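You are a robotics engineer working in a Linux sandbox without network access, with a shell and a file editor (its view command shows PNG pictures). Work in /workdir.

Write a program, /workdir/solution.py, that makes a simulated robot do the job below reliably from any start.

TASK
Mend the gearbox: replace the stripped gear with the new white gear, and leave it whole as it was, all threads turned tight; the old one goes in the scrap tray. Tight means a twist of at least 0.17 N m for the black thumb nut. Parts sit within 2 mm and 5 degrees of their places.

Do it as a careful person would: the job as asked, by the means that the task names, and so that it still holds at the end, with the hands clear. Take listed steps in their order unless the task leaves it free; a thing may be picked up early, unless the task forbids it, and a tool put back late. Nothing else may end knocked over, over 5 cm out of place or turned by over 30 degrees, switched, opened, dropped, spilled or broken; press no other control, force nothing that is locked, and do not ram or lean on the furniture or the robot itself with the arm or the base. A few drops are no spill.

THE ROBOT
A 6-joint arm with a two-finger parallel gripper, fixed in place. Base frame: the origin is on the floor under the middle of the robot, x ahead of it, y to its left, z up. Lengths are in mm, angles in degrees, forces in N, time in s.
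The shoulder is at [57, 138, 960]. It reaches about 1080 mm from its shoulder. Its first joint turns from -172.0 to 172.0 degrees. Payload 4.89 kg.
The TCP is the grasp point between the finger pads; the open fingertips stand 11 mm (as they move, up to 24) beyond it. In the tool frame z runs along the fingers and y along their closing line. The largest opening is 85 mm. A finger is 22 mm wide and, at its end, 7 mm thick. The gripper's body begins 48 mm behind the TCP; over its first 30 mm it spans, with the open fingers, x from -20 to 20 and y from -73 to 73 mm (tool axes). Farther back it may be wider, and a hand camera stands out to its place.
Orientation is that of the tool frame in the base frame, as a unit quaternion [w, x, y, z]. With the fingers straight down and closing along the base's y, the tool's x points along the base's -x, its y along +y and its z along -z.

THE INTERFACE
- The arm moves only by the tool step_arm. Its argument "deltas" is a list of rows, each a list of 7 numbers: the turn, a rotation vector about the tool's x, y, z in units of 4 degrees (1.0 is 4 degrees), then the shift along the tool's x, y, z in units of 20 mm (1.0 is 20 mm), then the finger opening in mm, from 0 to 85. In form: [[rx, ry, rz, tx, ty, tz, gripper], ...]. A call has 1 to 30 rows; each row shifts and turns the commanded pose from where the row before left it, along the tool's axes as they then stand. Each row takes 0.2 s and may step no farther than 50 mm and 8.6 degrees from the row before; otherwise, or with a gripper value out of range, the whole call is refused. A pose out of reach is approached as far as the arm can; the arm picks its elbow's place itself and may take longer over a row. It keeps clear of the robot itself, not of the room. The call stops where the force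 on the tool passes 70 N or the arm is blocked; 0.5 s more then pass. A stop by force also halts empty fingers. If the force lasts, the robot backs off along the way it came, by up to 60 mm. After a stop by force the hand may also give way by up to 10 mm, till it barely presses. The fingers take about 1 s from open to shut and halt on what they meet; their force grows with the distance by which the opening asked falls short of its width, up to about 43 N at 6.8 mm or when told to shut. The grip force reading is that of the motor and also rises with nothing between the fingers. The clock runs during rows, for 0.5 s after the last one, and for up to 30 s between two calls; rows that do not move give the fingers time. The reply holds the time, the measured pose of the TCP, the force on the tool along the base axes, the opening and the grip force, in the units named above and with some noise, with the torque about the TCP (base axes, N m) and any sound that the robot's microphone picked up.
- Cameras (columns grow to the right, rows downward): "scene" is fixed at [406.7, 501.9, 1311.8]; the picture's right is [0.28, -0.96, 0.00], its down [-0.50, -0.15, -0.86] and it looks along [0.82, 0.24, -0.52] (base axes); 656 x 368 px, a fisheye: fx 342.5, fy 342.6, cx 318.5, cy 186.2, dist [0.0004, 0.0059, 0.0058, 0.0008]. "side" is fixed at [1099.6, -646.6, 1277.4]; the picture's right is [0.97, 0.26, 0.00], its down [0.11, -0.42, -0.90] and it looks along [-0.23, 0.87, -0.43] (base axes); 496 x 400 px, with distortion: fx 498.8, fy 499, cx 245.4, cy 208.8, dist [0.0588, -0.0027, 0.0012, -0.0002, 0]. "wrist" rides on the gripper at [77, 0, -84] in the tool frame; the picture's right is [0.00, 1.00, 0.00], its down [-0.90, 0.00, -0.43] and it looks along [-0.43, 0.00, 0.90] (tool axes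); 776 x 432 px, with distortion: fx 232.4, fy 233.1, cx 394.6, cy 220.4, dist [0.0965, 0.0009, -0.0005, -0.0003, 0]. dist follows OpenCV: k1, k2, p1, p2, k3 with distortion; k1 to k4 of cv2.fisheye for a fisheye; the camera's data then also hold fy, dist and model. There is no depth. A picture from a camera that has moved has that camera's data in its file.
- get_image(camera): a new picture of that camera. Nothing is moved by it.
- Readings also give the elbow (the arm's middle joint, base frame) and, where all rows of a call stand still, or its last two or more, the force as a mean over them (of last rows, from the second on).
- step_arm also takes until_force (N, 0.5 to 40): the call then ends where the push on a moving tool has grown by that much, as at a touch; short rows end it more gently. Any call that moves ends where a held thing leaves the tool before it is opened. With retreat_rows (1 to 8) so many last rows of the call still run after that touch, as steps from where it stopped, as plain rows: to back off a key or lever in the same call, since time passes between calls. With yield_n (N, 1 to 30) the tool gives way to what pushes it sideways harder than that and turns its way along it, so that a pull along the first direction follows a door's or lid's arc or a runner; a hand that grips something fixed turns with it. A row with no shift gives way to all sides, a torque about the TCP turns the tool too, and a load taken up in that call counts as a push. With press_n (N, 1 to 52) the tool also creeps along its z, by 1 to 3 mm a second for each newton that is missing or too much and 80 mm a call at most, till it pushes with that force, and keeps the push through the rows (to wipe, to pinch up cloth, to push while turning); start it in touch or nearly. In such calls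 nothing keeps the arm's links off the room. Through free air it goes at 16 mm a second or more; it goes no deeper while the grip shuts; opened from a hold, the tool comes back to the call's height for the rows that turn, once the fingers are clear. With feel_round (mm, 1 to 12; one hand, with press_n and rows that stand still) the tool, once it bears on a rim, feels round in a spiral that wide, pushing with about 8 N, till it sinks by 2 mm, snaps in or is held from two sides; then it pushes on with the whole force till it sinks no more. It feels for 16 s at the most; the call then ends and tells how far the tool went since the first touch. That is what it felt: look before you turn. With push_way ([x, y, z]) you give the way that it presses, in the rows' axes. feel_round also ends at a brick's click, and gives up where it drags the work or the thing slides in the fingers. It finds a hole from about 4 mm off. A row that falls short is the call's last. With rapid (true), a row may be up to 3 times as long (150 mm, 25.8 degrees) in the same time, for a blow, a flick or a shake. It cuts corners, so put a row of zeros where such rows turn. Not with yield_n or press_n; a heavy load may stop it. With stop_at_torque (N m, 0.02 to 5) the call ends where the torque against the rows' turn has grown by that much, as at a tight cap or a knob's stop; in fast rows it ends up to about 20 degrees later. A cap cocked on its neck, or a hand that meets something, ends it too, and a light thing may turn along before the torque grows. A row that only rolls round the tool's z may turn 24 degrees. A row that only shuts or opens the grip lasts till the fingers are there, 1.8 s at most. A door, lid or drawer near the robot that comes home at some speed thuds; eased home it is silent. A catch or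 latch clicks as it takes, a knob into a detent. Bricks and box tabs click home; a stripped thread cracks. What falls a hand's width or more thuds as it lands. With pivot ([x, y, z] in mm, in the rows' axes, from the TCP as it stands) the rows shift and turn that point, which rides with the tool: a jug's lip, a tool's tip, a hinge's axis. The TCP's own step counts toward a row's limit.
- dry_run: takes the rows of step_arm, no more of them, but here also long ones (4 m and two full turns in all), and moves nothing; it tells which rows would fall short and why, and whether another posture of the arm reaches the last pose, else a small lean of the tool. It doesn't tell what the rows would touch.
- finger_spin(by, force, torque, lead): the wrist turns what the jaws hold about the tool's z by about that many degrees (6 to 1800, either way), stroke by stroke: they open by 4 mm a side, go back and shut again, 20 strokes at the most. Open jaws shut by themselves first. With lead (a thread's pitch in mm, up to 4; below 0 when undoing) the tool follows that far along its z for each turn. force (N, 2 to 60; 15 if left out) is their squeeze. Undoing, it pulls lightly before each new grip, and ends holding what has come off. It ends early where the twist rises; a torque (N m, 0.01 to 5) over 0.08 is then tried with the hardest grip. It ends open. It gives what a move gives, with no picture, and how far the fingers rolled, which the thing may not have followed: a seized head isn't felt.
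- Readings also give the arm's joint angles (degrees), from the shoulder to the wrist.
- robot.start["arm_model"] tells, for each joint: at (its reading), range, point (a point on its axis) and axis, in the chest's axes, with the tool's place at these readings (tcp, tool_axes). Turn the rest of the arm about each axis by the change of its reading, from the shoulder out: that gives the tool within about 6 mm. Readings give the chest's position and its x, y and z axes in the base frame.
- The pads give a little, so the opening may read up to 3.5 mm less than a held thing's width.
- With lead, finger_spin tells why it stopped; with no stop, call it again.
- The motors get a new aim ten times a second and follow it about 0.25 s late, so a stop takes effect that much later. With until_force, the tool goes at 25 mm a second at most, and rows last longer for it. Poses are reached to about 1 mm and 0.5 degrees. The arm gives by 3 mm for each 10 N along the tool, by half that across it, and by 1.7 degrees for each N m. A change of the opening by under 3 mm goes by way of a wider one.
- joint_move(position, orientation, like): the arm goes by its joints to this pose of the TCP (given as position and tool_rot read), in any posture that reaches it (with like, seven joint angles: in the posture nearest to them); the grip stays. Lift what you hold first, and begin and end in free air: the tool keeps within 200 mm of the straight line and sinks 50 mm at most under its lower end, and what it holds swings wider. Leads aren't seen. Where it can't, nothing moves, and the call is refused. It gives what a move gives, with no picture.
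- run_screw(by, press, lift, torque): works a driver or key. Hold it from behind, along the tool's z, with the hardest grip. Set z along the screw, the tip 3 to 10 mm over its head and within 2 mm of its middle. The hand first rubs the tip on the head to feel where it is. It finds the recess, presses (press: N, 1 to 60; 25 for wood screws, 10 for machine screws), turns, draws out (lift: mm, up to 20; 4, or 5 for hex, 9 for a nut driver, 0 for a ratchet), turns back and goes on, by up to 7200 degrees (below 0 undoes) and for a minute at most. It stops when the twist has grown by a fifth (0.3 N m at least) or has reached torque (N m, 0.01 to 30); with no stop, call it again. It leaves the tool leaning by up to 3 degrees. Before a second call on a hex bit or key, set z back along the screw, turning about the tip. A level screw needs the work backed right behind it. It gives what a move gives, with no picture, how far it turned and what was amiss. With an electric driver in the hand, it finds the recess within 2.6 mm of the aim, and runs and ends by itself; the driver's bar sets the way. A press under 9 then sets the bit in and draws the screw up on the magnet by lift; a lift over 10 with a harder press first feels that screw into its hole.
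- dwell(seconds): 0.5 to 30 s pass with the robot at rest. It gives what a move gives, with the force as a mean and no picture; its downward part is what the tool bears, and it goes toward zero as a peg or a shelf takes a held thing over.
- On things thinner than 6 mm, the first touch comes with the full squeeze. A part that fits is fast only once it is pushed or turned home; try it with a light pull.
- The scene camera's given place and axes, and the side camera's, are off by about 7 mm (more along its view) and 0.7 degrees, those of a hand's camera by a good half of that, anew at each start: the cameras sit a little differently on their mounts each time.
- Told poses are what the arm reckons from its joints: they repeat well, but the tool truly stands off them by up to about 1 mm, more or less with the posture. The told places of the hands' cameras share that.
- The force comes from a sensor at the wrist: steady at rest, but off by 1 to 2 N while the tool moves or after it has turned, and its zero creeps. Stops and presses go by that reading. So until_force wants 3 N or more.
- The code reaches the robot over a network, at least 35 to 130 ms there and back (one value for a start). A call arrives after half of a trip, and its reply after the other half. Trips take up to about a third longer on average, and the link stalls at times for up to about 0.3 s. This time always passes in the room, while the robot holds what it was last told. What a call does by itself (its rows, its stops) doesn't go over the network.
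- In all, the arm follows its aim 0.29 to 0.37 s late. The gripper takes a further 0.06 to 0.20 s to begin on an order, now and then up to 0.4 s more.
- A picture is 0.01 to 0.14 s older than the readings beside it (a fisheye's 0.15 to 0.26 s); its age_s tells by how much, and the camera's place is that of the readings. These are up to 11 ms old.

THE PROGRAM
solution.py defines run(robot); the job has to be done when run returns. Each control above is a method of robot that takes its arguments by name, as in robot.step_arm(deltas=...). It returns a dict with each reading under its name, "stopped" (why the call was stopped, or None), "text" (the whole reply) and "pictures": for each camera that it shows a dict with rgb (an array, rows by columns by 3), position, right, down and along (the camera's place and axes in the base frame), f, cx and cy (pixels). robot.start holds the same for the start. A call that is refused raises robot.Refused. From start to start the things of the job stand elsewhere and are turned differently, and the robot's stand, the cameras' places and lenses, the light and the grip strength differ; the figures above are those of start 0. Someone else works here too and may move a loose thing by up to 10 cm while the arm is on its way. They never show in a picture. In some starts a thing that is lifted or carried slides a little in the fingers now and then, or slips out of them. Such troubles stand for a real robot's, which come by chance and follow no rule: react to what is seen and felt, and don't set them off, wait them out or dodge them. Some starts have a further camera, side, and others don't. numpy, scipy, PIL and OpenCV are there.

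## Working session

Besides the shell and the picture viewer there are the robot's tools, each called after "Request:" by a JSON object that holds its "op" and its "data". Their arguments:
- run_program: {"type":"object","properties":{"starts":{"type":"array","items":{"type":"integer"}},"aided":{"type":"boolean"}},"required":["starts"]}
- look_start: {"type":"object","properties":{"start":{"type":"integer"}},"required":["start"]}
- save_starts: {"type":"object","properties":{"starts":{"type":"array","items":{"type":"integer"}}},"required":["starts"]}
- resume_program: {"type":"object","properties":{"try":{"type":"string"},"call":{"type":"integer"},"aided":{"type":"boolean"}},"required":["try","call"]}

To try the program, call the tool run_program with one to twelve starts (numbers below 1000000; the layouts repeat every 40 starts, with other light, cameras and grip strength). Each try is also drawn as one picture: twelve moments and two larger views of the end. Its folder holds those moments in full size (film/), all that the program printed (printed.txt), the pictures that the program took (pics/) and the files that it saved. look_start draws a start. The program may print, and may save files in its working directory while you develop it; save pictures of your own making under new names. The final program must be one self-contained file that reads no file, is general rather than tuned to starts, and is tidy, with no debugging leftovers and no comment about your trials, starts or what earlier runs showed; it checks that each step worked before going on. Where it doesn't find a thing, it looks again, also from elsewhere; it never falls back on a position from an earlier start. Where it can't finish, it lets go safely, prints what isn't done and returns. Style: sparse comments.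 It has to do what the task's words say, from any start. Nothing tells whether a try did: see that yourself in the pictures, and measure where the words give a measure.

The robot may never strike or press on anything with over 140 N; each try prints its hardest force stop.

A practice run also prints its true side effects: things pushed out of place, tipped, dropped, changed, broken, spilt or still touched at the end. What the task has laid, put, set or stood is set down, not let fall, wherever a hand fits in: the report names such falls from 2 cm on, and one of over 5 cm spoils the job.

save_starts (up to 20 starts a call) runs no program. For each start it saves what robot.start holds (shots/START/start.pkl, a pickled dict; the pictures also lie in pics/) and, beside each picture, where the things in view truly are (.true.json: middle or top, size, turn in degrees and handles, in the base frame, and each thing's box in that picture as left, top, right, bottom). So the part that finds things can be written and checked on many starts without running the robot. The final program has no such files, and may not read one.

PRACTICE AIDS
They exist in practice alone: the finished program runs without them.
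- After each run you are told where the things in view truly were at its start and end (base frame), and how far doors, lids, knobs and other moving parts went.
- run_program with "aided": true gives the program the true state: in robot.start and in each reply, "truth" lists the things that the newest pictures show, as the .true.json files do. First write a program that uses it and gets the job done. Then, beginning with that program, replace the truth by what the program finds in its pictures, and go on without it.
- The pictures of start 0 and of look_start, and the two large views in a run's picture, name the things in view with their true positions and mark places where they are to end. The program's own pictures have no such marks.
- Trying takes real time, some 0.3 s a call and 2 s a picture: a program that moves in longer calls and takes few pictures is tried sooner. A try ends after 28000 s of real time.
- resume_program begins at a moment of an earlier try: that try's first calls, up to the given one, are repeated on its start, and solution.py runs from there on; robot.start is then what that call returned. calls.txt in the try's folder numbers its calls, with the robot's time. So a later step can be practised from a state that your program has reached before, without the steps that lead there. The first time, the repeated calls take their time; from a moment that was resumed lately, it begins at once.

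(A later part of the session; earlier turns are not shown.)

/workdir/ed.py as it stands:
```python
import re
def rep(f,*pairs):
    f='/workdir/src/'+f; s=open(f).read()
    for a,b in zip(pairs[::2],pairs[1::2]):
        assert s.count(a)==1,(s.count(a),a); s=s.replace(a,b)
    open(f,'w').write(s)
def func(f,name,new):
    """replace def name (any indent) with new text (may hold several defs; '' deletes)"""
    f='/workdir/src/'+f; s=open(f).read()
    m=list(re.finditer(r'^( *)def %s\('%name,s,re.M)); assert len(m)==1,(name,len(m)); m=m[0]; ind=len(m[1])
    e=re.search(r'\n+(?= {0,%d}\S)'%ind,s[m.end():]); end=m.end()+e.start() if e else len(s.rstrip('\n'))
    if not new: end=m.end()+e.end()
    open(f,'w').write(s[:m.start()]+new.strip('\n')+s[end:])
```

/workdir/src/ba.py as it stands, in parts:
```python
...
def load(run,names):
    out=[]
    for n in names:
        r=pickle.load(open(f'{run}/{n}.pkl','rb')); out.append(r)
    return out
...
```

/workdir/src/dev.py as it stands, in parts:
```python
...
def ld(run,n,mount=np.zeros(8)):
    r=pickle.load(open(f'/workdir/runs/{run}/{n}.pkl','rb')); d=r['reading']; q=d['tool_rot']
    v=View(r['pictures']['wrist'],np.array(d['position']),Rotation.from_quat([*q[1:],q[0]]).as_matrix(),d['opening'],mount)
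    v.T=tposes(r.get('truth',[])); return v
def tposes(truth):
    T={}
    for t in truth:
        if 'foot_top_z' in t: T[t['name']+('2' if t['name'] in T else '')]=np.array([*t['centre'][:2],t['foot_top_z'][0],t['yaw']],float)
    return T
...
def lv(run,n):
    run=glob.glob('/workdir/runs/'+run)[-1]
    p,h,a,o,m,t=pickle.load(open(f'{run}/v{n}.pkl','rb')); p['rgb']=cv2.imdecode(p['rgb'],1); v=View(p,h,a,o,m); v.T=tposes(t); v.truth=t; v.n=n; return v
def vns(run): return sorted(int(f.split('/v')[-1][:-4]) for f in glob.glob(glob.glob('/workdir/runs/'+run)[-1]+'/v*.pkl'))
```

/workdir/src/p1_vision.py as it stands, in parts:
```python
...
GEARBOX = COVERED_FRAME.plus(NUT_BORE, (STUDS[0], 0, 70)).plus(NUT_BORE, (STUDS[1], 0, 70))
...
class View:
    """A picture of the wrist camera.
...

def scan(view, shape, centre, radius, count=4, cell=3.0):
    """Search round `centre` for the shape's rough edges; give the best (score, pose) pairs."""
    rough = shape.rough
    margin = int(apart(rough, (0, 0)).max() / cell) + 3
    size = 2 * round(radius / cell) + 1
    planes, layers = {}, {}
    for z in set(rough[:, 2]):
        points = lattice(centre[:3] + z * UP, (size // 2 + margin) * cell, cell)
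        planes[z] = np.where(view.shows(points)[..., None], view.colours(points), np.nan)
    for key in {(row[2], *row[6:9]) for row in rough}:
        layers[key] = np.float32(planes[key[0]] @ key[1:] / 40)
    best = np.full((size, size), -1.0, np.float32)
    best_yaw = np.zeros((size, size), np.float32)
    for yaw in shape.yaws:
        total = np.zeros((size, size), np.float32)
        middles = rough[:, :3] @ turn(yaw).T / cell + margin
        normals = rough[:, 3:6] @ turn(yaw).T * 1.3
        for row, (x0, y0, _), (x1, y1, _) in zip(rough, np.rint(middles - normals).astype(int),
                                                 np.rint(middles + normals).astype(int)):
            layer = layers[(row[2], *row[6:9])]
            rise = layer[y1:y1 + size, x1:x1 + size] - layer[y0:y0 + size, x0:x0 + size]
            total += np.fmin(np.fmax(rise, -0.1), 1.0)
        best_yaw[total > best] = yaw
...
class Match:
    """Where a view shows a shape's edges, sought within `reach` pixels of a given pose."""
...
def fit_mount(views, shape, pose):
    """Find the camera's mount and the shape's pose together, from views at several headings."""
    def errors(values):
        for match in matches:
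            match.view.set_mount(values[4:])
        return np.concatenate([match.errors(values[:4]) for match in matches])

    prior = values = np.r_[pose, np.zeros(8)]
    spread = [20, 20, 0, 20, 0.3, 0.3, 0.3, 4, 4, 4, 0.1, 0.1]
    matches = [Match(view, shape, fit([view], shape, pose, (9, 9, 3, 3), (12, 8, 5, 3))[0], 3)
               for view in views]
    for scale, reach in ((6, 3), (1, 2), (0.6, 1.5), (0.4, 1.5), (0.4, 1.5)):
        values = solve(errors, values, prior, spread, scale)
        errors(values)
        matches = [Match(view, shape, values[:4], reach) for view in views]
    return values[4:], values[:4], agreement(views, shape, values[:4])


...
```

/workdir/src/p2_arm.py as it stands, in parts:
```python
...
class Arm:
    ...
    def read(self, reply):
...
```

```bash
cd /workdir; head -c 29000 src/p3_job.py
```

```text
# The desk

class Desk:
    """A map of where the bare desk was seen, and where something tall may stand."""

    CELL = 4.0
    RADIUS = 1100.0

    def __init__(self):
        size = 2 * round(self.RADIUS / self.CELL) + 1
        self.bare = np.zeros((size, size), np.uint8)
        self.low = np.zeros((size, size), np.uint8)

    def cells(self, points):
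        index = (np.asarray(points)[..., :2] - ARM_AXIS + self.RADIUS) / self.CELL
        return np.clip(np.rint(index), 0, len(self.bare) - 1).astype(np.int32)

    def value(self, grid, points):
        cells = self.cells(points)
        return grid[cells[..., 1], cells[..., 0]]

    def add(self, view):
        middle = self.cells(view.hand) * self.CELL + ARM_AXIS - self.RADIUS
        points = lattice(at(middle, DESK), 400, self.CELL)
        hue, saturation, brightness = hsv(view.colours(points))
        shown = view.shows(points)
        orange = shown & (hue > 12) & (hue < 34) & (saturation > 0.42)
        if not orange.any():
            return
        orange &= brightness > 0.72 * np.median(brightness[orange])
        trays = shown & ((hue < 12) | (abs(hue - 212) < 10)) & (saturation > 0.35)
        cells = self.cells(points)
        for grid, seen in ((self.bare, orange), (self.low, orange | trays)):
            grid[cells[..., 1], cells[..., 0]] |= cv2.morphologyEx(
                np.uint8(seen), cv2.MORPH_OPEN, np.ones((4, 4)))

    def paint(self, grid, pose, half, value):
        corners = [(a * half[0], b * half[1], 0) for a, b in ((1, 1), (1, -1), (-1, -1), (-1, 1))]
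        cv2.fillConvexPoly(grid, self.cells(to_world(pose, corners)), value)

    def room(self, grid):
        return cv2.distanceTransform(grid, cv2.DIST_L2, 5) * self.CELL


# The job

class Part:
    """`seat` is its foot in the gearbox; `grip` is how far over its foot the hand holds it."""

    def __init__(self, name, shape, seat, height, half, width, grip, colour=None):
        self.name, self.shape, self.colour = name, shape, colour
        self.seat = np.array([seat[0], 0.0, seat[1]])
        self.height, self.half, self.width, self.grip = height, half, width, grip
        self.seated = True
        self.pose = None
        self.in_hand = np.zeros(3)
        self.twist = 0.0
        self.phase = 0.0


def gear(name, colour, change, shaft, grip):
    height = 29.0 - 8 * shaft
    return Part(name, gear_shape(height, change), (SHAFTS[shaft], 66 - height),
                height, (26, 26), 14, grip, colour)


class Job:
    def __init__(self, robot):
        self.robot, self.arm, self.desk = robot, Arm(robot), Desk()
        picture = robot.start["pictures"]["wrist"]
        self.rig = ((picture["position"] - self.arm.place) @ self.arm.axes,
                    self.arm.axes.T @ camera_axes(picture))
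        self.mount = np.zeros(8)
        self.frame = self.tray = self.held = None
        self.nuts = [Part("thumb nut", NUT, (u, 70), 12.6, (12, 12), 24, 27) for u in STUDS]
        self.cover = Part("cover", COVER, (0, 67), 3, (96, 13), 26, 26.5)
        self.green = gear("green gear", "green", RED, 2, 31.5)
        self.blue = gear("blue gear", "blue", RED, 1, 39.5)
        self.old = gear("stripped gear", "tan", RED - GREEN, 0, 42)
        self.white = gear("white gear", "grey", -GREEN, 0, 42)
        self.white.seated = False
        self.parts = self.nuts + [self.cover, self.green, self.blue, self.old, self.white]

    def steps(self):
        out = self.nuts + [self.cover, self.green, self.blue]
        return ([("find the gearbox, the scrap tray and the white gear", self.prepare, ())]
                + [(f"take off the {p.name}", self.transfer, (p, self.park)) for p in out]
                + [("scrap the stripped gear", self.transfer, (self.old, self.scrap))]
                + [(f"fit the {p.name}", self.transfer, (p, self.fit_part))
                   for p in [self.white] + out[::-1]]
                + [("check the finished work", self.inspect, ())])

    # Looking

    def look(self):
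        arm = self.arm
        picture = self.robot.get_image(camera="wrist")["pictures"]["wrist"]
        return View(picture, arm.place, arm.opening, self.rig, self.mount)

    def tall_room(self):
        low = self.desk.low.copy()
        for part in self.parts:
            if part.pose is not None and not part.seated:
                self.desk.paint(low, part.pose, np.add(part.half, 12), 1)
        if self.tray is not None:
            self.desk.paint(low, self.tray, (64, 64), 1)
        low = cv2.morphologyEx(low, cv2.MORPH_CLOSE, np.ones((7, 7)))
        self.desk.paint(low, self.frame, (108, 40), 0)
        return self.desk.room(low)

    def crowding(self, room, places, heading):
        """How close the hand and its camera come to tall things at these places."""
        spots = (((0, 48), 35, 1.0), ((0, -48), 35, 1.0), ((-85, 0), 50, 0.4))
        return sum(weight * np.maximum(need - self.desk.value(
            room, places + turn(heading) @ (*spot, 0)), 0) for spot, need, weight in spots)

    def best_heading(self, point, headings, offset=0.0, penalty=0.0):
        room, costs = self.tall_room(), []
        for heading in headings:
            place = point[:3] + offset * direction(heading)
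            wrist = self.arm.wrist_for(place, heading)
            costs.append(self.crowding(room, place, heading) + abs(wrist - self.arm.wrist) / 40
                         + 10 * max(abs(wrist) - 160, 0)
                         + 10 * max(apart(place, ARM_AXIS) - UPRIGHT_REACH + 20, 0))
        return headings[np.argmin(np.add(costs, penalty))]

    def look_from(self, place, heading, lean=0.0):
        reach = UPRIGHT_REACH + 4 * lean - 0.45 * max(place[2] - TRAVEL, 0)
        excess = max(apart(place, ARM_AXIS) - reach, 0)
        self.arm.go(place - excess * direction(bearing(place)), heading, lean)
        return self.look()

    def look_down(self, point, z=TRAVEL):
        heading = self.best_heading(point, np.arange(0.0, 360.0, 15.0), CAMERA_OFFSET)
        return self.look_from(at(point, z) + CAMERA_OFFSET * direction(heading), heading)

    def survey(self, wide=False):
        stops = (((58, 760), (46, 810), (35, 690), (22, 790)) if not wide else
                 ((10, 700), (28, 600), (34, 820), (52, 600), (66, 800), (75, 680)))
        for angle, radius in stops:
            view = self.look_from(at(ARM_AXIS, SURVEY_HEIGHT) + radius * direction(angle), angle)
            self.desk.add(view)
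            yield view

    def frame_shape(self):
        if all(nut.seated for nut in self.nuts):
            return GEARBOX
        if self.cover.seated:
            return COVERED_FRAME
        return GEARED_FRAME if self.old.seated or self.white.seated else FRAME

    def spot_frame(self, view, centre, radius):
        shape = self.frame_shape()
        for _, pose in scan(view, shape, at(centre, DESK), radius, 2):
            pose, score = fit([view], shape, pose, (9, 9, 2, 9))
            if score > 0.65 and view.shows(pose[None, :3])[0]:
                yield score, np.r_[pose[:2], DESK, pose[3]]

    def spot_tray(self, view, centre, radius):
        for rough, pose in scan(view, TRAY, at(centre, DESK), radius):
            pose, score = fit([view], TRAY, pose)
            if rough + score > 1.1 and colour_name(view, pose[:3] + 4 * UP, 36) == "red":
                yield rough + score, pose

    def spot_part(self, part, view, centre, radius):
        for rough, pose in scan(view, part.shape, at(centre, DESK + 2), radius, 6):
            if part.colour:
                pose, score = find_teeth(view, pose)
                if score > 0.45 and colour_name(view, pose[:3] + 6 * UP, 18) == part.colour:
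                    yield score, pose
            elif rough > 0.45:
                pose, score = fit([view], part.shape, pose)
                if score > 0.6 and colour_name(view, pose[:3] + part.height * UP, 7) == "grey":
                    yield score, pose

    def search(self, name, spot, near):
        """Look down where a thing was, then from higher up, then all over the desk."""
        def close_look(point):
            view = self.look_down(point)
            found = [(score - apart(pose, point) / 200, pose)
                     for score, pose in spot(view, point, 120)]
            return view, max(found, key=lambda item: item[0])[1] if found else None

        def leads():
            yield near
            for step in ((0, 0), (-70, 0), (0, -70)):
                view = self.look_from(at(near[:2] + step, SURVEY_HEIGHT), bearing(near))
                yield from (pose for _, pose in spot(view, near, 240))
            for wide in (False, True):
                for view in self.survey(wide):
                    yield from (pose for _, pose in spot(view, view.hand, 300))

        for point in leads():
            for _ in range(3):
                view, pose = close_look(point)
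                if pose is None:
                    break
                if apart(pose, point) < 15:
                    return view, pose
                point = pose
        raise Stuck(f"the {name} is nowhere in sight")

    def prepare(self):
        spotters = (self.spot_frame, self.spot_tray,
                    lambda *where: self.spot_part(self.white, *where))
        found = [[], [], []]
        for wide in (False, True):
            for view in self.survey(wide):
                for hits, spot in zip(found, spotters):
                    hits += spot(view, view.hand, 300)
            if all(found):
                break
        else:
            raise Stuck("they aren't all in sight")
        self.frame, self.tray, self.white.pose = (
            max(hits, key=lambda item: item[0])[1] for hits in found)
        self.calibrate()

    def calibrate(self):
        """Measure the gearbox and the camera's mount from views all round."""
        for _ in range(3):
            self.frame = self.search("gearbox", self.spot_frame, self.frame)[1]
            stops = [(to_world(self.frame, (u, 0, z)), self.frame[3] + angle) for u, z, angle in
                     ((-85, 120, 0), (85, 120, 0), (0, 115, 90), (0, 190, 90),
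                      (85, 120, 180), (-85, 120, 180), (0, 115, 270))]
            stops.sort(key=lambda stop: self.arm.wrist_for(self.frame, stop[1]))
            views = [self.look_from(*stop) for stop in stops]
            mount, pose, score = fit_mount(views, GEARBOX, self.frame)
            if score > 0.6:
                self.mount, self.frame = mount, pose
                return
        raise Stuck("the views of the gearbox don't agree")

    def work_heading(self):
        yaw = self.frame[3]
        return yaw if abs(self.arm.wrist_for(self.frame, yaw)) < 150 else yaw + 180

    def track_frame(self):
        """Measure the gearbox from its label's side, where a picture shows it whole."""
        for _ in range(3):
            heading = self.frame[3] + 90
            view = self.look_from(at(self.frame, TRAVEL) + 38 * direction(heading), heading)
            self.hide_held(view)
            pose, score = fit([view], self.frame_shape(), self.frame, (9, 9, 0.3, 9))
            if score > 0.6 and apart(pose, self.frame) < 4:
                self.frame = np.r_[pose[:2], DESK, pose[3]]
                return view
            self.frame = self.search("gearbox", self.spot_frame, self.frame)[1]
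        raise Stuck("the gearbox can't be measured")

    def frame_stands(self, view):
        self.hide_held(view)
        pose, score = fit([view], self.frame_shape(), self.frame, (0.5, 0.5, 0.3, 0.3), (3, 1.5))
        return score > 0.5 and apart(pose, self.frame) < 1.5

    def hide_held(self, view):
        if self.held:
            (u, v), pose = np.add(self.held.half, 2), self.held_pose(self.held)
            pose[3] = self.arm.heading
            view.mask(to_world(pose, [(a * u, b * v, z) for a in (-1, 1) for b in (-1, 1)
                                      for z in (0, 14)]))

    def held_pose(self, part):
        arm = self.arm
        return np.r_[arm.place + arm.axes @ part.in_hand, arm.heading + part.twist]

    def measure_held(self, part, view, pose):
        """Where the part is between the fingers, which fix its height."""
        if part is self.cover:
            return fit([view], COVER, pose, (3, 3, 0, 2), (5, 3, 1.5, 1.5))
        bore = [circle(0, part.height, 2.65, 24, 2 * LIGHT)]
        centres = lattice(pose[:3] + part.height * UP, 4, 0.4).reshape(-1, 1, 3)
        rays = direction(np.arange(0.0, 360.0, 30.0))
        rise = (view.colours(centres + 4 * rays) - view.colours(centres + 1.5 * rays)).sum(2)
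        middle = centres[np.sort(rise, axis=1)[:, :8].sum(1).argmax(), 0]
        pose, score = fit([view], Shape(bore, bore), np.r_[middle[:2], pose[2:]],
                          (3, 3, 0, 0), (2, 1.5))
        if part.colour:
            pose[3] = find_teeth(view, pose, 0.0)[0][3]
        return pose, score

    # Taking

    def close_on(self, part):
        self.arm.grip(0)
        if not part.width - 4.5 < self.arm.opening < part.width + 2:
            raise Lost
        self.held = part

    def note_grip(self, part, pose):
        arm = self.arm
        part.pose = pose
        part.in_hand = (pose[:3] - arm.place) @ arm.axes
        part.twist = pose[3] - arm.heading

    def reach_down(self, part, place, axes):
        arm = self.arm
        arm.level(place[2] + 20)
        arm.settle(place + 20 * UP, axes, lever=part.half[0])
        if arm.lower(place[2], 3, 8) and arm.place[2] > place[2] + 2:
            raise Lost

    def take_out(self, part):
        arm = self.arm
        arm.jaws = part.width + 14.0
        for _ in range(3):
            self.track_frame()
            heading = self.work_heading()
            pose = np.r_[to_world(self.frame, part.seat), self.frame[3]]
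            if self.frame_stands(self.look_from(at(pose, TRAVEL - 14), heading)):
                break
        if part in self.nuts:
            arm.roll(ROLL_LIMIT - arm.wrist)
            heading = heading_of(arm.aim_axes)
        self.reach_down(part, pose[:3] + part.grip * UP, hand_axes(heading))
        self.close_on(part)
        self.note_grip(part, pose)
        if part in self.nuts:
            self.unscrew(part)
        part.seated = False
        arm.send(arm.rows((78 - part.seat[2]) * UP, stride=4), until_force=15)
        arm.level(TRAVEL)
        self.measure_held(part, self.look(), self.held_pose(part))

    def regrip_nut(self, nut, wrist, place):
        """Open, roll back and shut again; give the force that was read with open jaws."""
        arm = self.arm
        self.held = None
        arm.grip(nut.width + 9)
        unloaded = arm.force[2]
        arm.roll(wrist - arm.wrist)
        arm.send(arm.rows(place - arm.aim))
        self.close_on(nut)
        return unloaded

    def on_thread(self, unloaded, steps):
        """A light pull tells whether the nut is held by its stud."""
        return any(unloaded - self.arm.feel(0.8 * bool(k)) > 1.8 for k in range(steps))

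    def unscrew(self, nut):
        arm = self.arm
        home, risen, unloaded = arm.aim, 0.0, None
        while risen < 9:
            angle = ROLL_LIMIT + arm.wrist
            risen += THREAD_PITCH * angle / 360
            arm.roll(-angle, home[2] + risen + 0.5 - arm.aim[2])
            if risen > 4 and not self.on_thread(unloaded, 4):
                return
            unloaded = self.regrip_nut(nut, ROLL_LIMIT, home + risen * UP)
        raise Stuck("the nut doesn't come off")

    def pick_heading(self, part):
        pose = part.pose
        if part is self.cover:
            return self.best_heading(pose, pose[3] + np.array([0.0, 180.0]), penalty=[0, 30])
        turns = np.arange(0.0, 360.0, 15.0)
        penalty = abs(wrap(turns, 36)) if part in (self.white, self.blue) else 0
        return self.best_heading(pose, pose[3] + turns, penalty=penalty)

    def pick_up(self, part):
        arm = self.arm
        arm.jaws = part.width + 16.0
        view, pose = self.search(part.name, lambda *where: self.spot_part(part, *where), part.pose)
        if part in (self.white, self.blue):
            pose[3] = pinion_yaw(view, pose)
        part.pose = pose
        excess = apart(pose, ARM_AXIS) - UPRIGHT_REACH
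        lean = min(4 + excess / 4, 35) if excess > 0 else 0.0
        heading = bearing(pose) if lean else self.pick_heading(part)
        axes = hand_axes(heading, lean)
        offset = (part.grip - 20 + lean / 10) * UP - 20 * axes[:, 2]
        above = self.look_from(at(pose[:3] + offset, TRAVEL - 14), heading, lean)
        pose, score = fit([view, above], part.shape, pose, (9, 9, 9, 3), (2.5, 2, 1.5, 1.5))
        if score < 0.4:
            raise Lost
        part.pose = pose
        self.reach_down(part, pose[:3] + offset, axes)
        self.close_on(part)
        self.note_grip(part, self.measure_held(part, self.look(), pose)[0])
        arm.level(TRAVEL)
        if lean:
            raise Askew

    # Putting

    def let_go(self, part):
        self.held = None
        self.arm.grip(part.width + 14)
        self.arm.level(max(TRAVEL, self.arm.aim[2]))

    def set_down(self, part, floor):
        arm = self.arm
        z = floor + arm.place[2] - self.held_pose(part)[2]
        arm.level(z + 30)
        if not (arm.lower(z + 3, 3) or arm.lower(z - 5)):
            raise Lost
        part.pose = self.held_pose(part)
        self.let_go(part)

    def parking_place(self, part, lean):
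        bare = self.desk.bare.copy()
        for other in self.parts:
            if not other.seated and other is not part:
                self.desk.paint(bare, other.pose, np.add(other.half, 10), 0)
        self.desk.paint(bare, self.frame, (116, 48), 0)
        self.desk.paint(bare, self.tray, (58, 58), 0)
        floor, tall = self.desk.room(bare), self.tall_room()
        seat = to_world(self.frame, part.seat)
        places = lattice(at(seat, DESK), 450, 6).reshape(-1, 3)
        places = places[abs(apart(places, ARM_AXIS) - 660) < 210]
        length, width = part.half
        needs = [((u, 0, 0), width + 18) for u in np.linspace(width - length, length - width, 9)]
        needs += [((0, v, 0), 24) for v in (-part.width, part.width)]
        options = []
        for angle in (0,) if lean else range(-90, 90, 15):
            heading = self.arm.heading if lean else self.work_heading() + angle
            if abs(self.arm.wrist_for(seat, heading)) < 140 or lean:
                spare = np.min([self.desk.value(floor, places + turn(heading) @ spot) - need
                                for spot, need in needs], axis=0)
                cost = (apart(places, seat) + 6 * self.crowding(tall, places, heading)
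                        + abs(angle) / 4 - 3 * np.minimum(spare, 15) + 1e4 * (spare < 0))
                options.append((cost.min(), np.r_[places[cost.argmin()], heading]))
        cost, pose = min(options, key=lambda item: item[0])
        if cost > 5e3:
            raise Stuck("there's no free place on the desk")
        return pose

    def park(self, part):
        arm = self.arm
        lean = np.degrees(np.arccos(min(-arm.aim_axes[2, 2], 1)))
        lean *= lean > 3
        place = self.parking_place(part, lean)
        arm.go(at(place, TRAVEL), place[3], lean)
        self.look()
        self.set_down(part, DESK)

    def scrap(self, part):
        self.tray = self.search("scrap tray", self.spot_tray, self.tray)[1]
        heading = self.best_heading(self.tray, np.arange(0.0, 360.0, 15.0))
        excess = np.clip(apart(self.tray, ARM_AXIS) - UPRIGHT_REACH, 0, 18)
        place = at(self.tray, TRAVEL) - excess * direction(bearing(self.tray))
        excess = apart(place, ARM_AXIS) - UPRIGHT_REACH
        lean = excess / 4 if excess > 1 else 0.0
        self.look_from(place, bearing(place) if lean else heading, lean)
        self.set_down(part, DESK + TRAY_FLOOR)

    def bring_over(self, part):
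        """Carry the part over its seat and measure how it sits in the fingers."""
        arm = self.arm
        period = 15 if part.colour else 360
        for _ in range(3):
            self.track_frame()
            heading = self.work_heading()
            if part not in self.nuts:
                heading += wrap(self.frame[3] + part.phase - part.twist - heading, period)
            view = self.look_from(at(to_world(self.frame, part.seat), TRAVEL), heading)
            expected = self.held_pose(part)
            pose, score = self.measure_held(part, view, expected)
            if score < 0.4 or apart(pose, expected) > 0.8:
                raise Askew
            if self.frame_stands(view):
                break
        return heading

    def fit_part(self, part):
        arm = self.arm
        heading = self.bring_over(part)
        seat = to_world(self.frame, part.seat)
        hang = part.in_hand[2]
        tips = DESK + (70.5 if part.colour else 76)
        if part in self.nuts:
            drag = self.wind_back()
            heading = heading_of(arm.aim_axes)
        arm.level(tips + hang + 6)
        nudges = [np.zeros(3)] + [r * direction(heading + a) for r, angles in (
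            (0.9, (0, 180, 90, 270)), (1.7, (0, 180, 45, 135, 225, 315))) for a in angles]
        for nudge in nudges:
            arm.level(tips + hang + 3)
            arm.settle(at(seat + nudge, tips + 3), hand_axes(heading), part.in_hand, part.half[0])
            if part in self.nuts:
                if self.start_nut(part, seat, drag[0]):
                    self.tighten(part, seat, drag[1])
                    break
            elif not arm.lower(tips + hang - 5):
                self.push_home(part, seat, heading)
                break
        else:
            arm.level(TRAVEL)
            raise Askew
        part.seated = True
        self.let_go(part)

    def push_home(self, part, seat, heading):
        """Slide the part down; turn a gear by little steps until its teeth go in."""
        arm = self.arm
        z = seat[2] + part.in_hand[2]
        for angle in (0, 2.5, -2.5, 5, -5, 7.5, 1.2, -1.2, 3.7, -3.7, 6.2, -6.2):
            angle *= bool(part.colour)
            arm.send(arm.rows(spin=rotation_between(arm.aim_axes, hand_axes(heading + angle))))
            arm.lower(z + 9, 3, 6) if arm.aim[2] > z + 12 else None
            arm.lower(z - 4, 1.2, 5)
            if arm.place[2] < z + 1.8:
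                break
            arm.level(arm.aim[2] + 2)
        else:
            arm.level(TRAVEL, 5)
            raise Askew
        follower = {self.white: self.blue, self.blue: self.green}.get(part)
        if follower:
            follower.phase = -wrap(arm.heading + part.twist - self.frame[3], 36) * 10 / 24

    def wind_back(self):
        """Roll to the start of a stroke; give what a stroke in free air adds to force and twist."""
        arm = self.arm
        readings = []
        for wrist in (ROLL_LIMIT, -ROLL_LIMIT):
            arm.roll(wrist - arm.wrist)
            readings.append(np.array([arm.feel(), arm.torque]))
        return readings[0] - readings[1]

    def start_nut(self, nut, seat, drag):
        arm = self.arm
        arm.lower(seat[2] + nut.in_hand[2] + 1, 0.7, 3)
        arm.level(arm.aim[2] - 1.2)
        arm.roll(ROLL_LIMIT - arm.wrist, -0.7)
        return self.on_thread(drag, 7)

    def tighten(self, nut, seat, drag):
        arm = self.arm
        home, third = seat + nut.grip * UP, 2 * ROLL_LIMIT / 3
        for stroke in range(10):
            self.regrip_nut(nut, -ROLL_LIMIT, home + max(4 - 0.75 * stroke, 0) * UP)
            if any(arm.roll(third, -THREAD_PITCH * third / 360,
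                            stop_at_torque=0.09 + max(drag / 3, 0)) for _ in range(3)):
                self.regrip_nut(nut, min(arm.wrist, 60), home)
                if arm.roll(75, swing=2.5, stop_at_torque=TIGHT + drag / 9):
                    return
        raise Stuck("the nut doesn't get tight")

    def transfer(self, part, put):
        for _ in range(5):
            try:
                try:
                    self.take_out(part) if part.seated else self.pick_up(part)
                    return put(part)
                except Askew:
                    self.park(part)
            except Lost:
                if self.held:
                    part.pose = self.held_pose(part)
                self.let_go(part)
        raise Stuck("it keeps getting away")

    def inspect(self):
        self.arm.jaws = 85.0
        self.track_frame()


def run(robot):
    job = Job(robot)
    steps = job.steps()
    try:
        while steps:
            _, action, arguments = steps[0]
            action(*arguments)
            steps.pop(0)
    except (Stuck, robot.Refused) as trouble:
        print(f"Stopped: {trouble}. Not done: " + "; ".join(step[0] for step in steps))
    job.arm.level(TRAVEL + 60)
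```

```bash
cd /workdir; python - <<'E'
s=open('src/dev.py').read()
a=s.index('def ld('); b=s.index('def tposes')
s=s[:a]+s[b:]
s=s.replace("p,h,a,o,m,t=pickle.load(open(f'{run}/v{n}.pkl','rb')); p['rgb']=cv2.imdecode(p['rgb'],1); v=View(p,h,a,o,m); v.T=tposes(t); v.truth=t; v.n=n; return v","p,h,o,r,m,t=pickle.load(open(f'{run}/v{n}.pkl','rb')); p['rgb']=cv2.imdecode(p['rgb'],1); v=View(p,h,o,r,m); v.T=tposes(t); v.truth=t; v.n=n; v.mount=m; v.opening=o; return v")
open('src/dev.py','w').write(s)
E
ls runs | tail -20; du -sh runs; df -h /workdir | tail -1; cat mont.py; grep -v '      \. ' runs/016_start13/log.txt | cut -c1-200 | head -120
```

```text
011_start0
012_start0
013_start0
014_start10
014_start11
014_start14
014_start16
014_start21
014_start4
014_start5
014_start6
015_start3
016_start12
016_start13
016_start15
016_start16
016_start17
016_start7
016_start8
016_start9
1.2G	runs
/dev/vda        252G  2.7G   79G   4% /
import cv2,numpy as np,sys
def mont(files,out,cols,w,labels=None):
    ims=[]
    for k,f in enumerate(files):
        im=cv2.imread(f) if isinstance(f,str) else f
        im=cv2.resize(im,(w,int(im.shape[0]*w/im.shape[1])),interpolation=cv2.INTER_AREA if w<im.shape[1] else cv2.INTER_CUBIC)
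        if labels: cv2.putText(im,str(labels[k]),(3,16),0,0.55,(0,0,255),2)
        ims.append(im)
    h=max(i.shape[0] for i in ims)
    rows=(len(ims)+cols-1)//cols
    M=np.zeros((rows*h,cols*w,3),np.uint8)
    for k,i in enumerate(ims):
        M[k//cols*h:k//cols*h+i.shape[0],k%cols*w:k%cols*w+w]=i
    cv2.imwrite(out,M)
if __name__=='__main__':
    mont([f'shots/{i}/pics/000_scene.png' for i in range(12)],'v/a.png',3,620,list(range(12)))
    mont([f'shots/{i}/pics/000_wrist.png' for i in range(12)],'v/b.png',3,620,list(range(12)))
import pickle,glob
def lastrun(): return sorted(glob.glob('runs/*'))[-1]
def P(n,run=None):
    r=pickle.load(open(f'{run or lastrun()}/{n}.pkl','rb')); return list(r['pictures'].values())[0]
def L(n,run=None): return P(n,run)['rgb'][:,:,::-1].copy()
0 0 STEP 0
3 4    TRUE gearbox frame (661.0, 419.0, 750.0, -53.0, 0)
3 4    TRUE gearbox cover (661.0, 419.0, 817.0, -53.0, 0)
3 4    TRUE white gear (460.0, 661.0, 754.0, -96.0, 0)
3 4    TRUE blue gear (667.0, 410.0, 795.0, -53.0, 0)
3 4    TRUE green gear (688.0, 383.0, 803.0, -53.0, 0)
3 4    TRUE black thumb nut (610.0, 487.0, 820.0, -53.0, 0)
3 4    TRUE black thumb nut (712.0, 351.0, 820.0, -53.0, 0)
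3 4    TRUE stripped gear (648.0, 439.0, 787.0, -53.0, 0)
3 4    TRUE spares tray (502.0, 655.0, 750.0, -46.0, 0)
3 4   = fit (v3) S280 [663.2 413.3 750.  309. ] -> ([659.8  413.37 749.   307.15] 0.95)
3 4   = fit (v3) S280 [651.2 407.3 750.  300. ] -> ([654.4  408.09 747.53 300.71] 0.40)
3 4   = fit (v3) S48 [624.2 461.3 750.   55. ] -> ([624.9  457.63 750.    53.93] 0.44)
3 4   = fit (v3) S48 [519.2 695.3 750.   40. ] -> ([518.03 690.47 750.    45.15] 0.72)
3 4   = fit (v3) S48 [612.2 455.3 750.   55. ] -> ([609.86 459.85 750.    55.72] 0.25)
3 4   = fit (v3) S48 [618.2 473.3 750.   55. ] -> ([614.83 472.75 750.    54.64] 0.39)
5 7   = fit (v5) S280 [658.4 414.3 750.  306. ] -> ([657.65 414.38 749.81 307.17] 0.97)
5 7   = fit (v5) S280 [649.4 429.3 750.  309. ] -> ([646.12 430.1  755.86 307.14] 0.32)
5 7   = fit (v5) S48 [868.4 612.3 750.   45. ] -> ([870.69 607.58 750.    48.22] 0.17)
5 7   = fit (v5) S48 [655.4 414.3 750.   55. ] -> ([653.67 416.94 750.    55.75] 0.33)
5 7   = fit (v5) S48 [622.4 456.3 750.   35. ] -> ([616.72 457.23 750.    37.58] 0.33)
5 7   = fit (v5) S48 [523.4 699.3 750.   55. ] -> ([522.59 689.24 750.    44.57] 0.92)
7 10    TRUE scrap tray (798.0, 256.0, 750.0, -50.0, 0)
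7 10   = fit (v7) S280 [654.2 416.9 750.  306. ] -> ([656.15 415.4  749.1  307.35] 0.92)
7 10   = fit (v7) S280 [645.2 407.9 750.  294. ] -> ([642.3  405.79 753.57 294.3 ] 0.50)
7 10   = fit (v7) S48 [792.2 254.9 750.   40. ] -> ([791.77 251.14 750.    40.79] 1.00)
7 10   = fit (v7) S48 [879.2 605.9 750.   35. ] -> ([871.63 605.05 750.    35.78] 0.39)
7 10   = fit (v7) S48 [807.2 233.9 750.   45. ] -> ([805.24 236.28 750.    45.74] 0.75)
7 10   = fit (v7) S48 [891.2 620.9 750.    0. ] -> ([878.94 617.69 750.    -4.92] 0.46)
9 14    TRUE wooden piece tray (917.0, 401.0, 750.0, -41.0, 0)
9 14   = fit (v9) S280 [654.2 412.2 750.  306. ] -> ([654.7  416.05 749.06 307.1 ] 0.97)
9 14   = fit (v9) S280 [663.2 421.2 750.  315. ] -> ([661.74 417.71 753.57 313.35] 0.42)
9 14   = fit (v9) S48 [792.2 250.2 750.   40. ] -> ([792.24 251.07 750.    40.86] 0.85)
9 14   = fit (v9) S48 [774.2 238.2 750.   40. ] -> ([776.65 236.89 750.    40.66] 0.42)
9 14   = fit (v9) S48 [801.2 259.2 750.   40. ] -> ([799.17 256.28 750.    40.27] 0.73)
9 14   = fit (v9) S48 [810.2 232.2 750.   45. ] -> ([809.37 232.34 750.    45.03] 0.72)
9 14 > search gearbox spot_frame [657.65 414.38 750.   307.17]
11 19   = fit (v11) S280 [663.65 423.38 750.   309.  ] -> ([663.11 424.83 749.68 307.11] 0.96)
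11 19   = fit (v11) S280 [669.65 411.38 750.   306.  ] -> ([670.76 412.33 750.82 305.77] 0.27)
11 19   = search gearbox spot_frame [657.65 414.38 750.   307.17] -> (v11 [663.11 424.83 750.   307.11])
26 38   = fit (v13) S280 [663.11 424.83 750.   307.11] -> ([668.88 420.5  748.67 308.02] 0.45)
26 38   = fit (v15) S280 [663.11 424.83 750.   307.11] -> ([660.01 422.04 751.34 307.08] 0.46)
26 38   = fit (v17) S280 [663.11 424.83 750.   307.11] -> ([664.32 423.71 745.67 306.94] 0.37)
26 38   = fit (v20) S280 [663.11 424.83 750.   307.11] -> ([658.95 417.79 749.04 310.47] 0.49)
26 38   = fit (v22) S280 [663.11 424.83 750.   307.11] -> ([659.01 423.44 747.42 304.82] 0.47)
26 38   = fit (v24) S280 [663.11 424.83 750.   307.11] -> ([663.9  427.15 745.82 307.15] 0.35)
26 38   = fit (v26) S280 [663.11 424.83 750.   307.11] -> ([663.97 424.09 749.6  307.41] 0.92)
26 38   = fit_mount (v13 v15 v17 v20 v22 v24 v26) S280 [663.11 424.83 750.   307.11] -> ([-1.57  1.49 -0.9  -4.43 -2.31  0.93  1.15 -0.7 ] [663.22 424.05 750.   308.57] 0.24)
26 38 > search gearbox spot_frame [663.11 424.83 750.   307.11]
29 43   = fit (v29) S280 [657.11 415.83 750.   306.  ] -> ([656.91 414.26 749.48 307.15] 0.97)
29 43   = fit (v29) S280 [669.11 418.83 750.   315.  ] -> ([668.63 420.1  749.89 315.23] 0.25)
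29 43   = search gearbox spot_frame [663.11 424.83 750.   307.11] -> (v29 [656.91 414.26 750.   307.15])
44 61   = fit (v31) S280 [656.91 414.26 750.   307.15] -> ([661.43 413.55 749.33 304.31] 0.57)
44 61   = fit (v33) S280 [656.91 414.26 750.   307.15] -> ([661.75 415.36 745.52 305.34] 0.54)
44 61   = fit (v35) S280 [656.91 414.26 750.   307.15] -> ([656.23 415.09 749.44 307.24] 0.94)
44 61   = fit (v38) S280 [656.91 414.26 750.   307.15] -> ([656.25 415.18 749.45 307.2 ] 0.98)
44 61   = fit (v40) S280 [656.91 414.26 750.   307.15] -> ([656.07 423.26 749.07 307.18] 0.99)
44 61   = fit (v42) S280 [656.91 414.26 750.   307.15] -> ([654.57 412.97 752.8  311.66] 0.19)
44 61   = fit (v44) S280 [656.91 414.26 750.   307.15] -> ([657.05 418.1  750.24 307.6 ] 0.43)
44 61   = fit_mount (v31 v33 v35 v38 v40 v42 v44) S280 [656.91 414.26 750.   307.15] -> ([-0.37 -0.19  1.04  1.7   3.15  1.39 -0.41  0.15] [658.89 418.17 750.   306.16] 0.27)
44 61 > search gearbox spot_frame [656.91 414.26 750.   307.15]
47 64   = fit (v47) S280 [662.91 423.26 750.   306.  ] -> ([663.15 424.92 749.65 307.14] 0.95)
47 64   = fit (v47) S280 [671.91 414.26 750.   309.  ] -> ([672.05 413.2  749.89 307.12] 0.35)
47 64   = search gearbox spot_frame [656.91 414.26 750.   307.15] -> (v47 [663.15 424.92 750.   307.14])
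62 83   = fit (v49) S280 [663.15 424.92 750.   307.14] -> ([668.35 420.41 748.73 307.64] 0.49)
62 83   = fit (v51) S280 [663.15 424.92 750.   307.14] -> ([663.08 422.87 752.86 309.53] 0.32)
62 83   = fit (v53) S280 [663.15 424.92 750.   307.14] -> ([664.88 423.71 746.16 306.74] 0.29)
62 83   = fit (v56) S280 [663.15 424.92 750.   307.14] -> ([657.91 416.65 749.49 309.35] 0.62)
62 83   = fit (v58) S280 [663.15 424.92 750.   307.14] -> ([656.28 422.85 748.76 307.16] 0.98)
62 83   = fit (v60) S280 [663.15 424.92 750.   307.14] -> ([662.9  427.66 749.09 307.56] 0.40)
62 83   = fit (v62) S280 [663.15 424.92 750.   307.14] -> ([663.89 424.05 749.53 307.41] 0.90)
62 83   = fit_mount (v49 v51 v53 v56 v58 v60 v62) S280 [663.15 424.92 750.   307.14] -> ([-1.28  0.81 -1.32 -1.21 -0.57  1.02  0.26 -0.33] [662.77 421.6  750.   308.85] 0.18)
62 83 !! Stuck the views of the gearbox don't agree@calibrate:778 ()
```

```bash
cd /workdir; python - <<'E'
from ed import *
rep('p1_vision.py',"def scan(view, shape, centre, radius, count=4, cell=3.0):","def scan(view, shape, centre, radius, count=4, cell=3.0, yaws=None):",
"    for yaw in shape.yaws:\n        total","    for yaw in yaws or shape.yaws:\n        total",
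"""    matches = [Match(view, shape, fit([view], shape, pose, (9, 9, 3, 3), (12, 8, 5, 3))[0], 3)
               for view in views]
""","""    matches = []
    for view in views:
        fits = [fit([view], shape, seed, (9, 9, 3, 1))
                for _, seed in scan(view, shape, pose, 24, 3, 2.0, [pose[3]])]
        matches.append(Match(view, shape, max(fits, key=lambda item: item[1])[0], 3))
""")
E
cat > /tmp/t1.py <<'E'
exec(open('/workdir/src/dev.py').read())
_fit=fit
def fit(*a,**k):
    r=_fit(*a,**k); print('   ',r); return r
for ns,p in (((13,15,17,20,22,24,26),[663.11,424.83,750,307.11]),((31,33,35,38,40,42,44),[656.91,414.26,750,307.15])):
    vs=[lv('016_start13',n) for n in ns]
    t=time.time(); print(fit_mount(vs,GEARBOX,np.array(p)),time.time()-t)
E
python /tmp/t1.py; for s in 7 8 9 12 15 16 17; do grep fit_mount runs/016_start$s/log.txt | cut -d'>' -f2; done
```

```text
    (array([664.18, 415.53, 749.22, 307.08]), 0.9297297297297298)
    (array([664.18, 415.53, 749.22, 307.09]), 0.9297297297297298)
    (array([671.89, 405.4 , 749.25, 307.07]), 0.46774193548387094)
    (array([664.68, 415.48, 749.5 , 307.12]), 1.0)
    (array([659.77, 422.21, 750.68, 307.07]), 0.45222929936305734)
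    (array([651.91, 432.42, 750.03, 307.08]), 0.3081761006289308)
    (array([656.12, 414.95, 749.43, 307.18]), 0.95)
    (array([648.14, 408.83, 749.5 , 306.37]), 0.41304347826086957)
    (array([651.1 , 421.77, 750.24, 307.43]), 0.24581005586592178)
    (array([656.35, 415.  , 749.32, 307.25]), 1.0)
    (array([660.67, 408.51, 752.11, 307.22]), 0.4308510638297872)
    (array([651.38, 421.29, 751.09, 307.32]), 0.39361702127659576)
    (array([656.02, 422.89, 749.  , 307.18]), 0.989010989010989)
    (array([643.56, 439.34, 750.4 , 307.23]), 0.4385026737967914)
    (array([651.7 , 429.43, 753.3 , 307.05]), 0.5604395604395604)
    (array([655.31, 423.52, 749.81, 307.08]), 0.98)
    (array([660.62, 415.96, 749.84, 307.22]), 0.4)
    (array([667.57, 406.72, 749.39, 307.22]), 0.3305785123966942)
    (array([671.86, 430.31, 749.31, 306.54]), 0.4420289855072464)
    (array([664.  , 424.09, 749.57, 307.39]), 0.9166666666666666)
    (array([679.29, 419.73, 748.67, 306.77]), 0.2971014492753623)
(array([ 0.13,  0.15,  0.18,  0.74,  5.92,  2.16, -0.07, -0.01]), array([660.02, 419.41, 750.  , 307.05]), 0.9306930693069307) 0.7932803630828857
    (array([664.19, 415.37, 749.53, 307.1 ]), 0.9782608695652174)
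    (array([664.19, 415.37, 749.53, 307.09]), 0.9782608695652174)
    (array([676.33, 400.17, 746.76, 307.63]), 0.4039408866995074)
    (array([664.79, 415.57, 749.35, 307.13]), 1.0)
    (array([659.43, 422.5 , 749.59, 307.03]), 0.4779874213836478)
    (array([670.53, 407.84, 748.66, 307.08]), 0.4675324675324675)
    (array([656.22, 415.1 , 749.46, 307.22]), 0.9382022471910112)
    (array([648.39, 408.86, 750.09, 306.43]), 0.4134078212290503)
    (array([640.6 , 401.03, 753.88, 308.9 ]), 0.1797752808988764)
    (array([656.25, 415.19, 749.43, 307.2 ]), 0.9787234042553191)
    (array([660.65, 409.42, 749.73, 307.31]), 0.4148936170212766)
    (array([650.77, 423.62, 747.34, 307.36]), 0.3723404255319149)
    (array([656.11, 423.23, 749.03, 307.23]), 0.9945054945054945)
    (array([643.79, 439.21, 749.9 , 307.05]), 0.42574257425742573)
    (array([656.09, 423.25, 749.06, 307.2 ]), 0.989010989010989)
    (array([655.29, 423.22, 749.45, 307.21]), 0.9655172413793104)
    (array([660.63, 415.81, 750.03, 307.27]), 0.3490566037735849)
    (array([670.82, 401.82, 751.61, 307.11]), 0.35537190082644626)
    (array([664.08, 424.11, 749.87, 307.36]), 0.9130434782608695)
    (array([673.66, 417.77, 750.16, 307.38]), 0.3188405797101449)
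    (array([674.27, 431.9 , 750.26, 307.57]), 0.24475524475524477)
(array([ 0.08,  0.07,  0.27,  0.96,  5.69,  2.13, -0.1 , -0.06]), array([660.15, 419.34, 750.  , 306.96]), 0.9202898550724637) 0.7861039638519287
 ([-0.06 -0.21  0.15  3.09 -4.87 -1.65  0.08 -0.11] [730.4  503.18 750.   313.98] 0.92)
 ([-0.28 -0.27 -0.5   1.57  1.44  3.51  0.03 -0.1 ] [739.27 540.29 750.   309.18] 0.90)
 ([ 0.1  -0.17 -0.02  1.43  3.12  3.41  0.22  0.09] [626.27 447.09 750.   316.8 ] 0.86)
 ([-0.05  0.07  0.14  3.24 -2.95  0.57 -0.05 -0.06] [591.4  456.33 750.   290.23] 0.92)
 ([-0.4  -0.14  0.09 -1.06 -3.99 -3.73 -0.27  0.15] [711.75 548.84 750.   336.29] 0.94)
 ([ 0.18  0.56 -1.86 -4.78  0.36 -0.59  0.28  0.04] [702.59 481.57 750.   318.42] 0.10)
 ([ 0.19  0.29 -0.58 -5.04 -0.23 -0.87  0.24 -0.13] [702.84 480.3  750.   317.1 ] 0.26)
 ([-0.01  0.01 -0.04 -4.31 -1.39 -1.14  0.1  -0.14] [702.46 479.33 750.   316.51] 0.86)
 ([ 0.27 -0.07  0.13  0.75  2.1   8.58  0.1  -0.12] [640.28 548.12 750.   317.14] 0.95)
```

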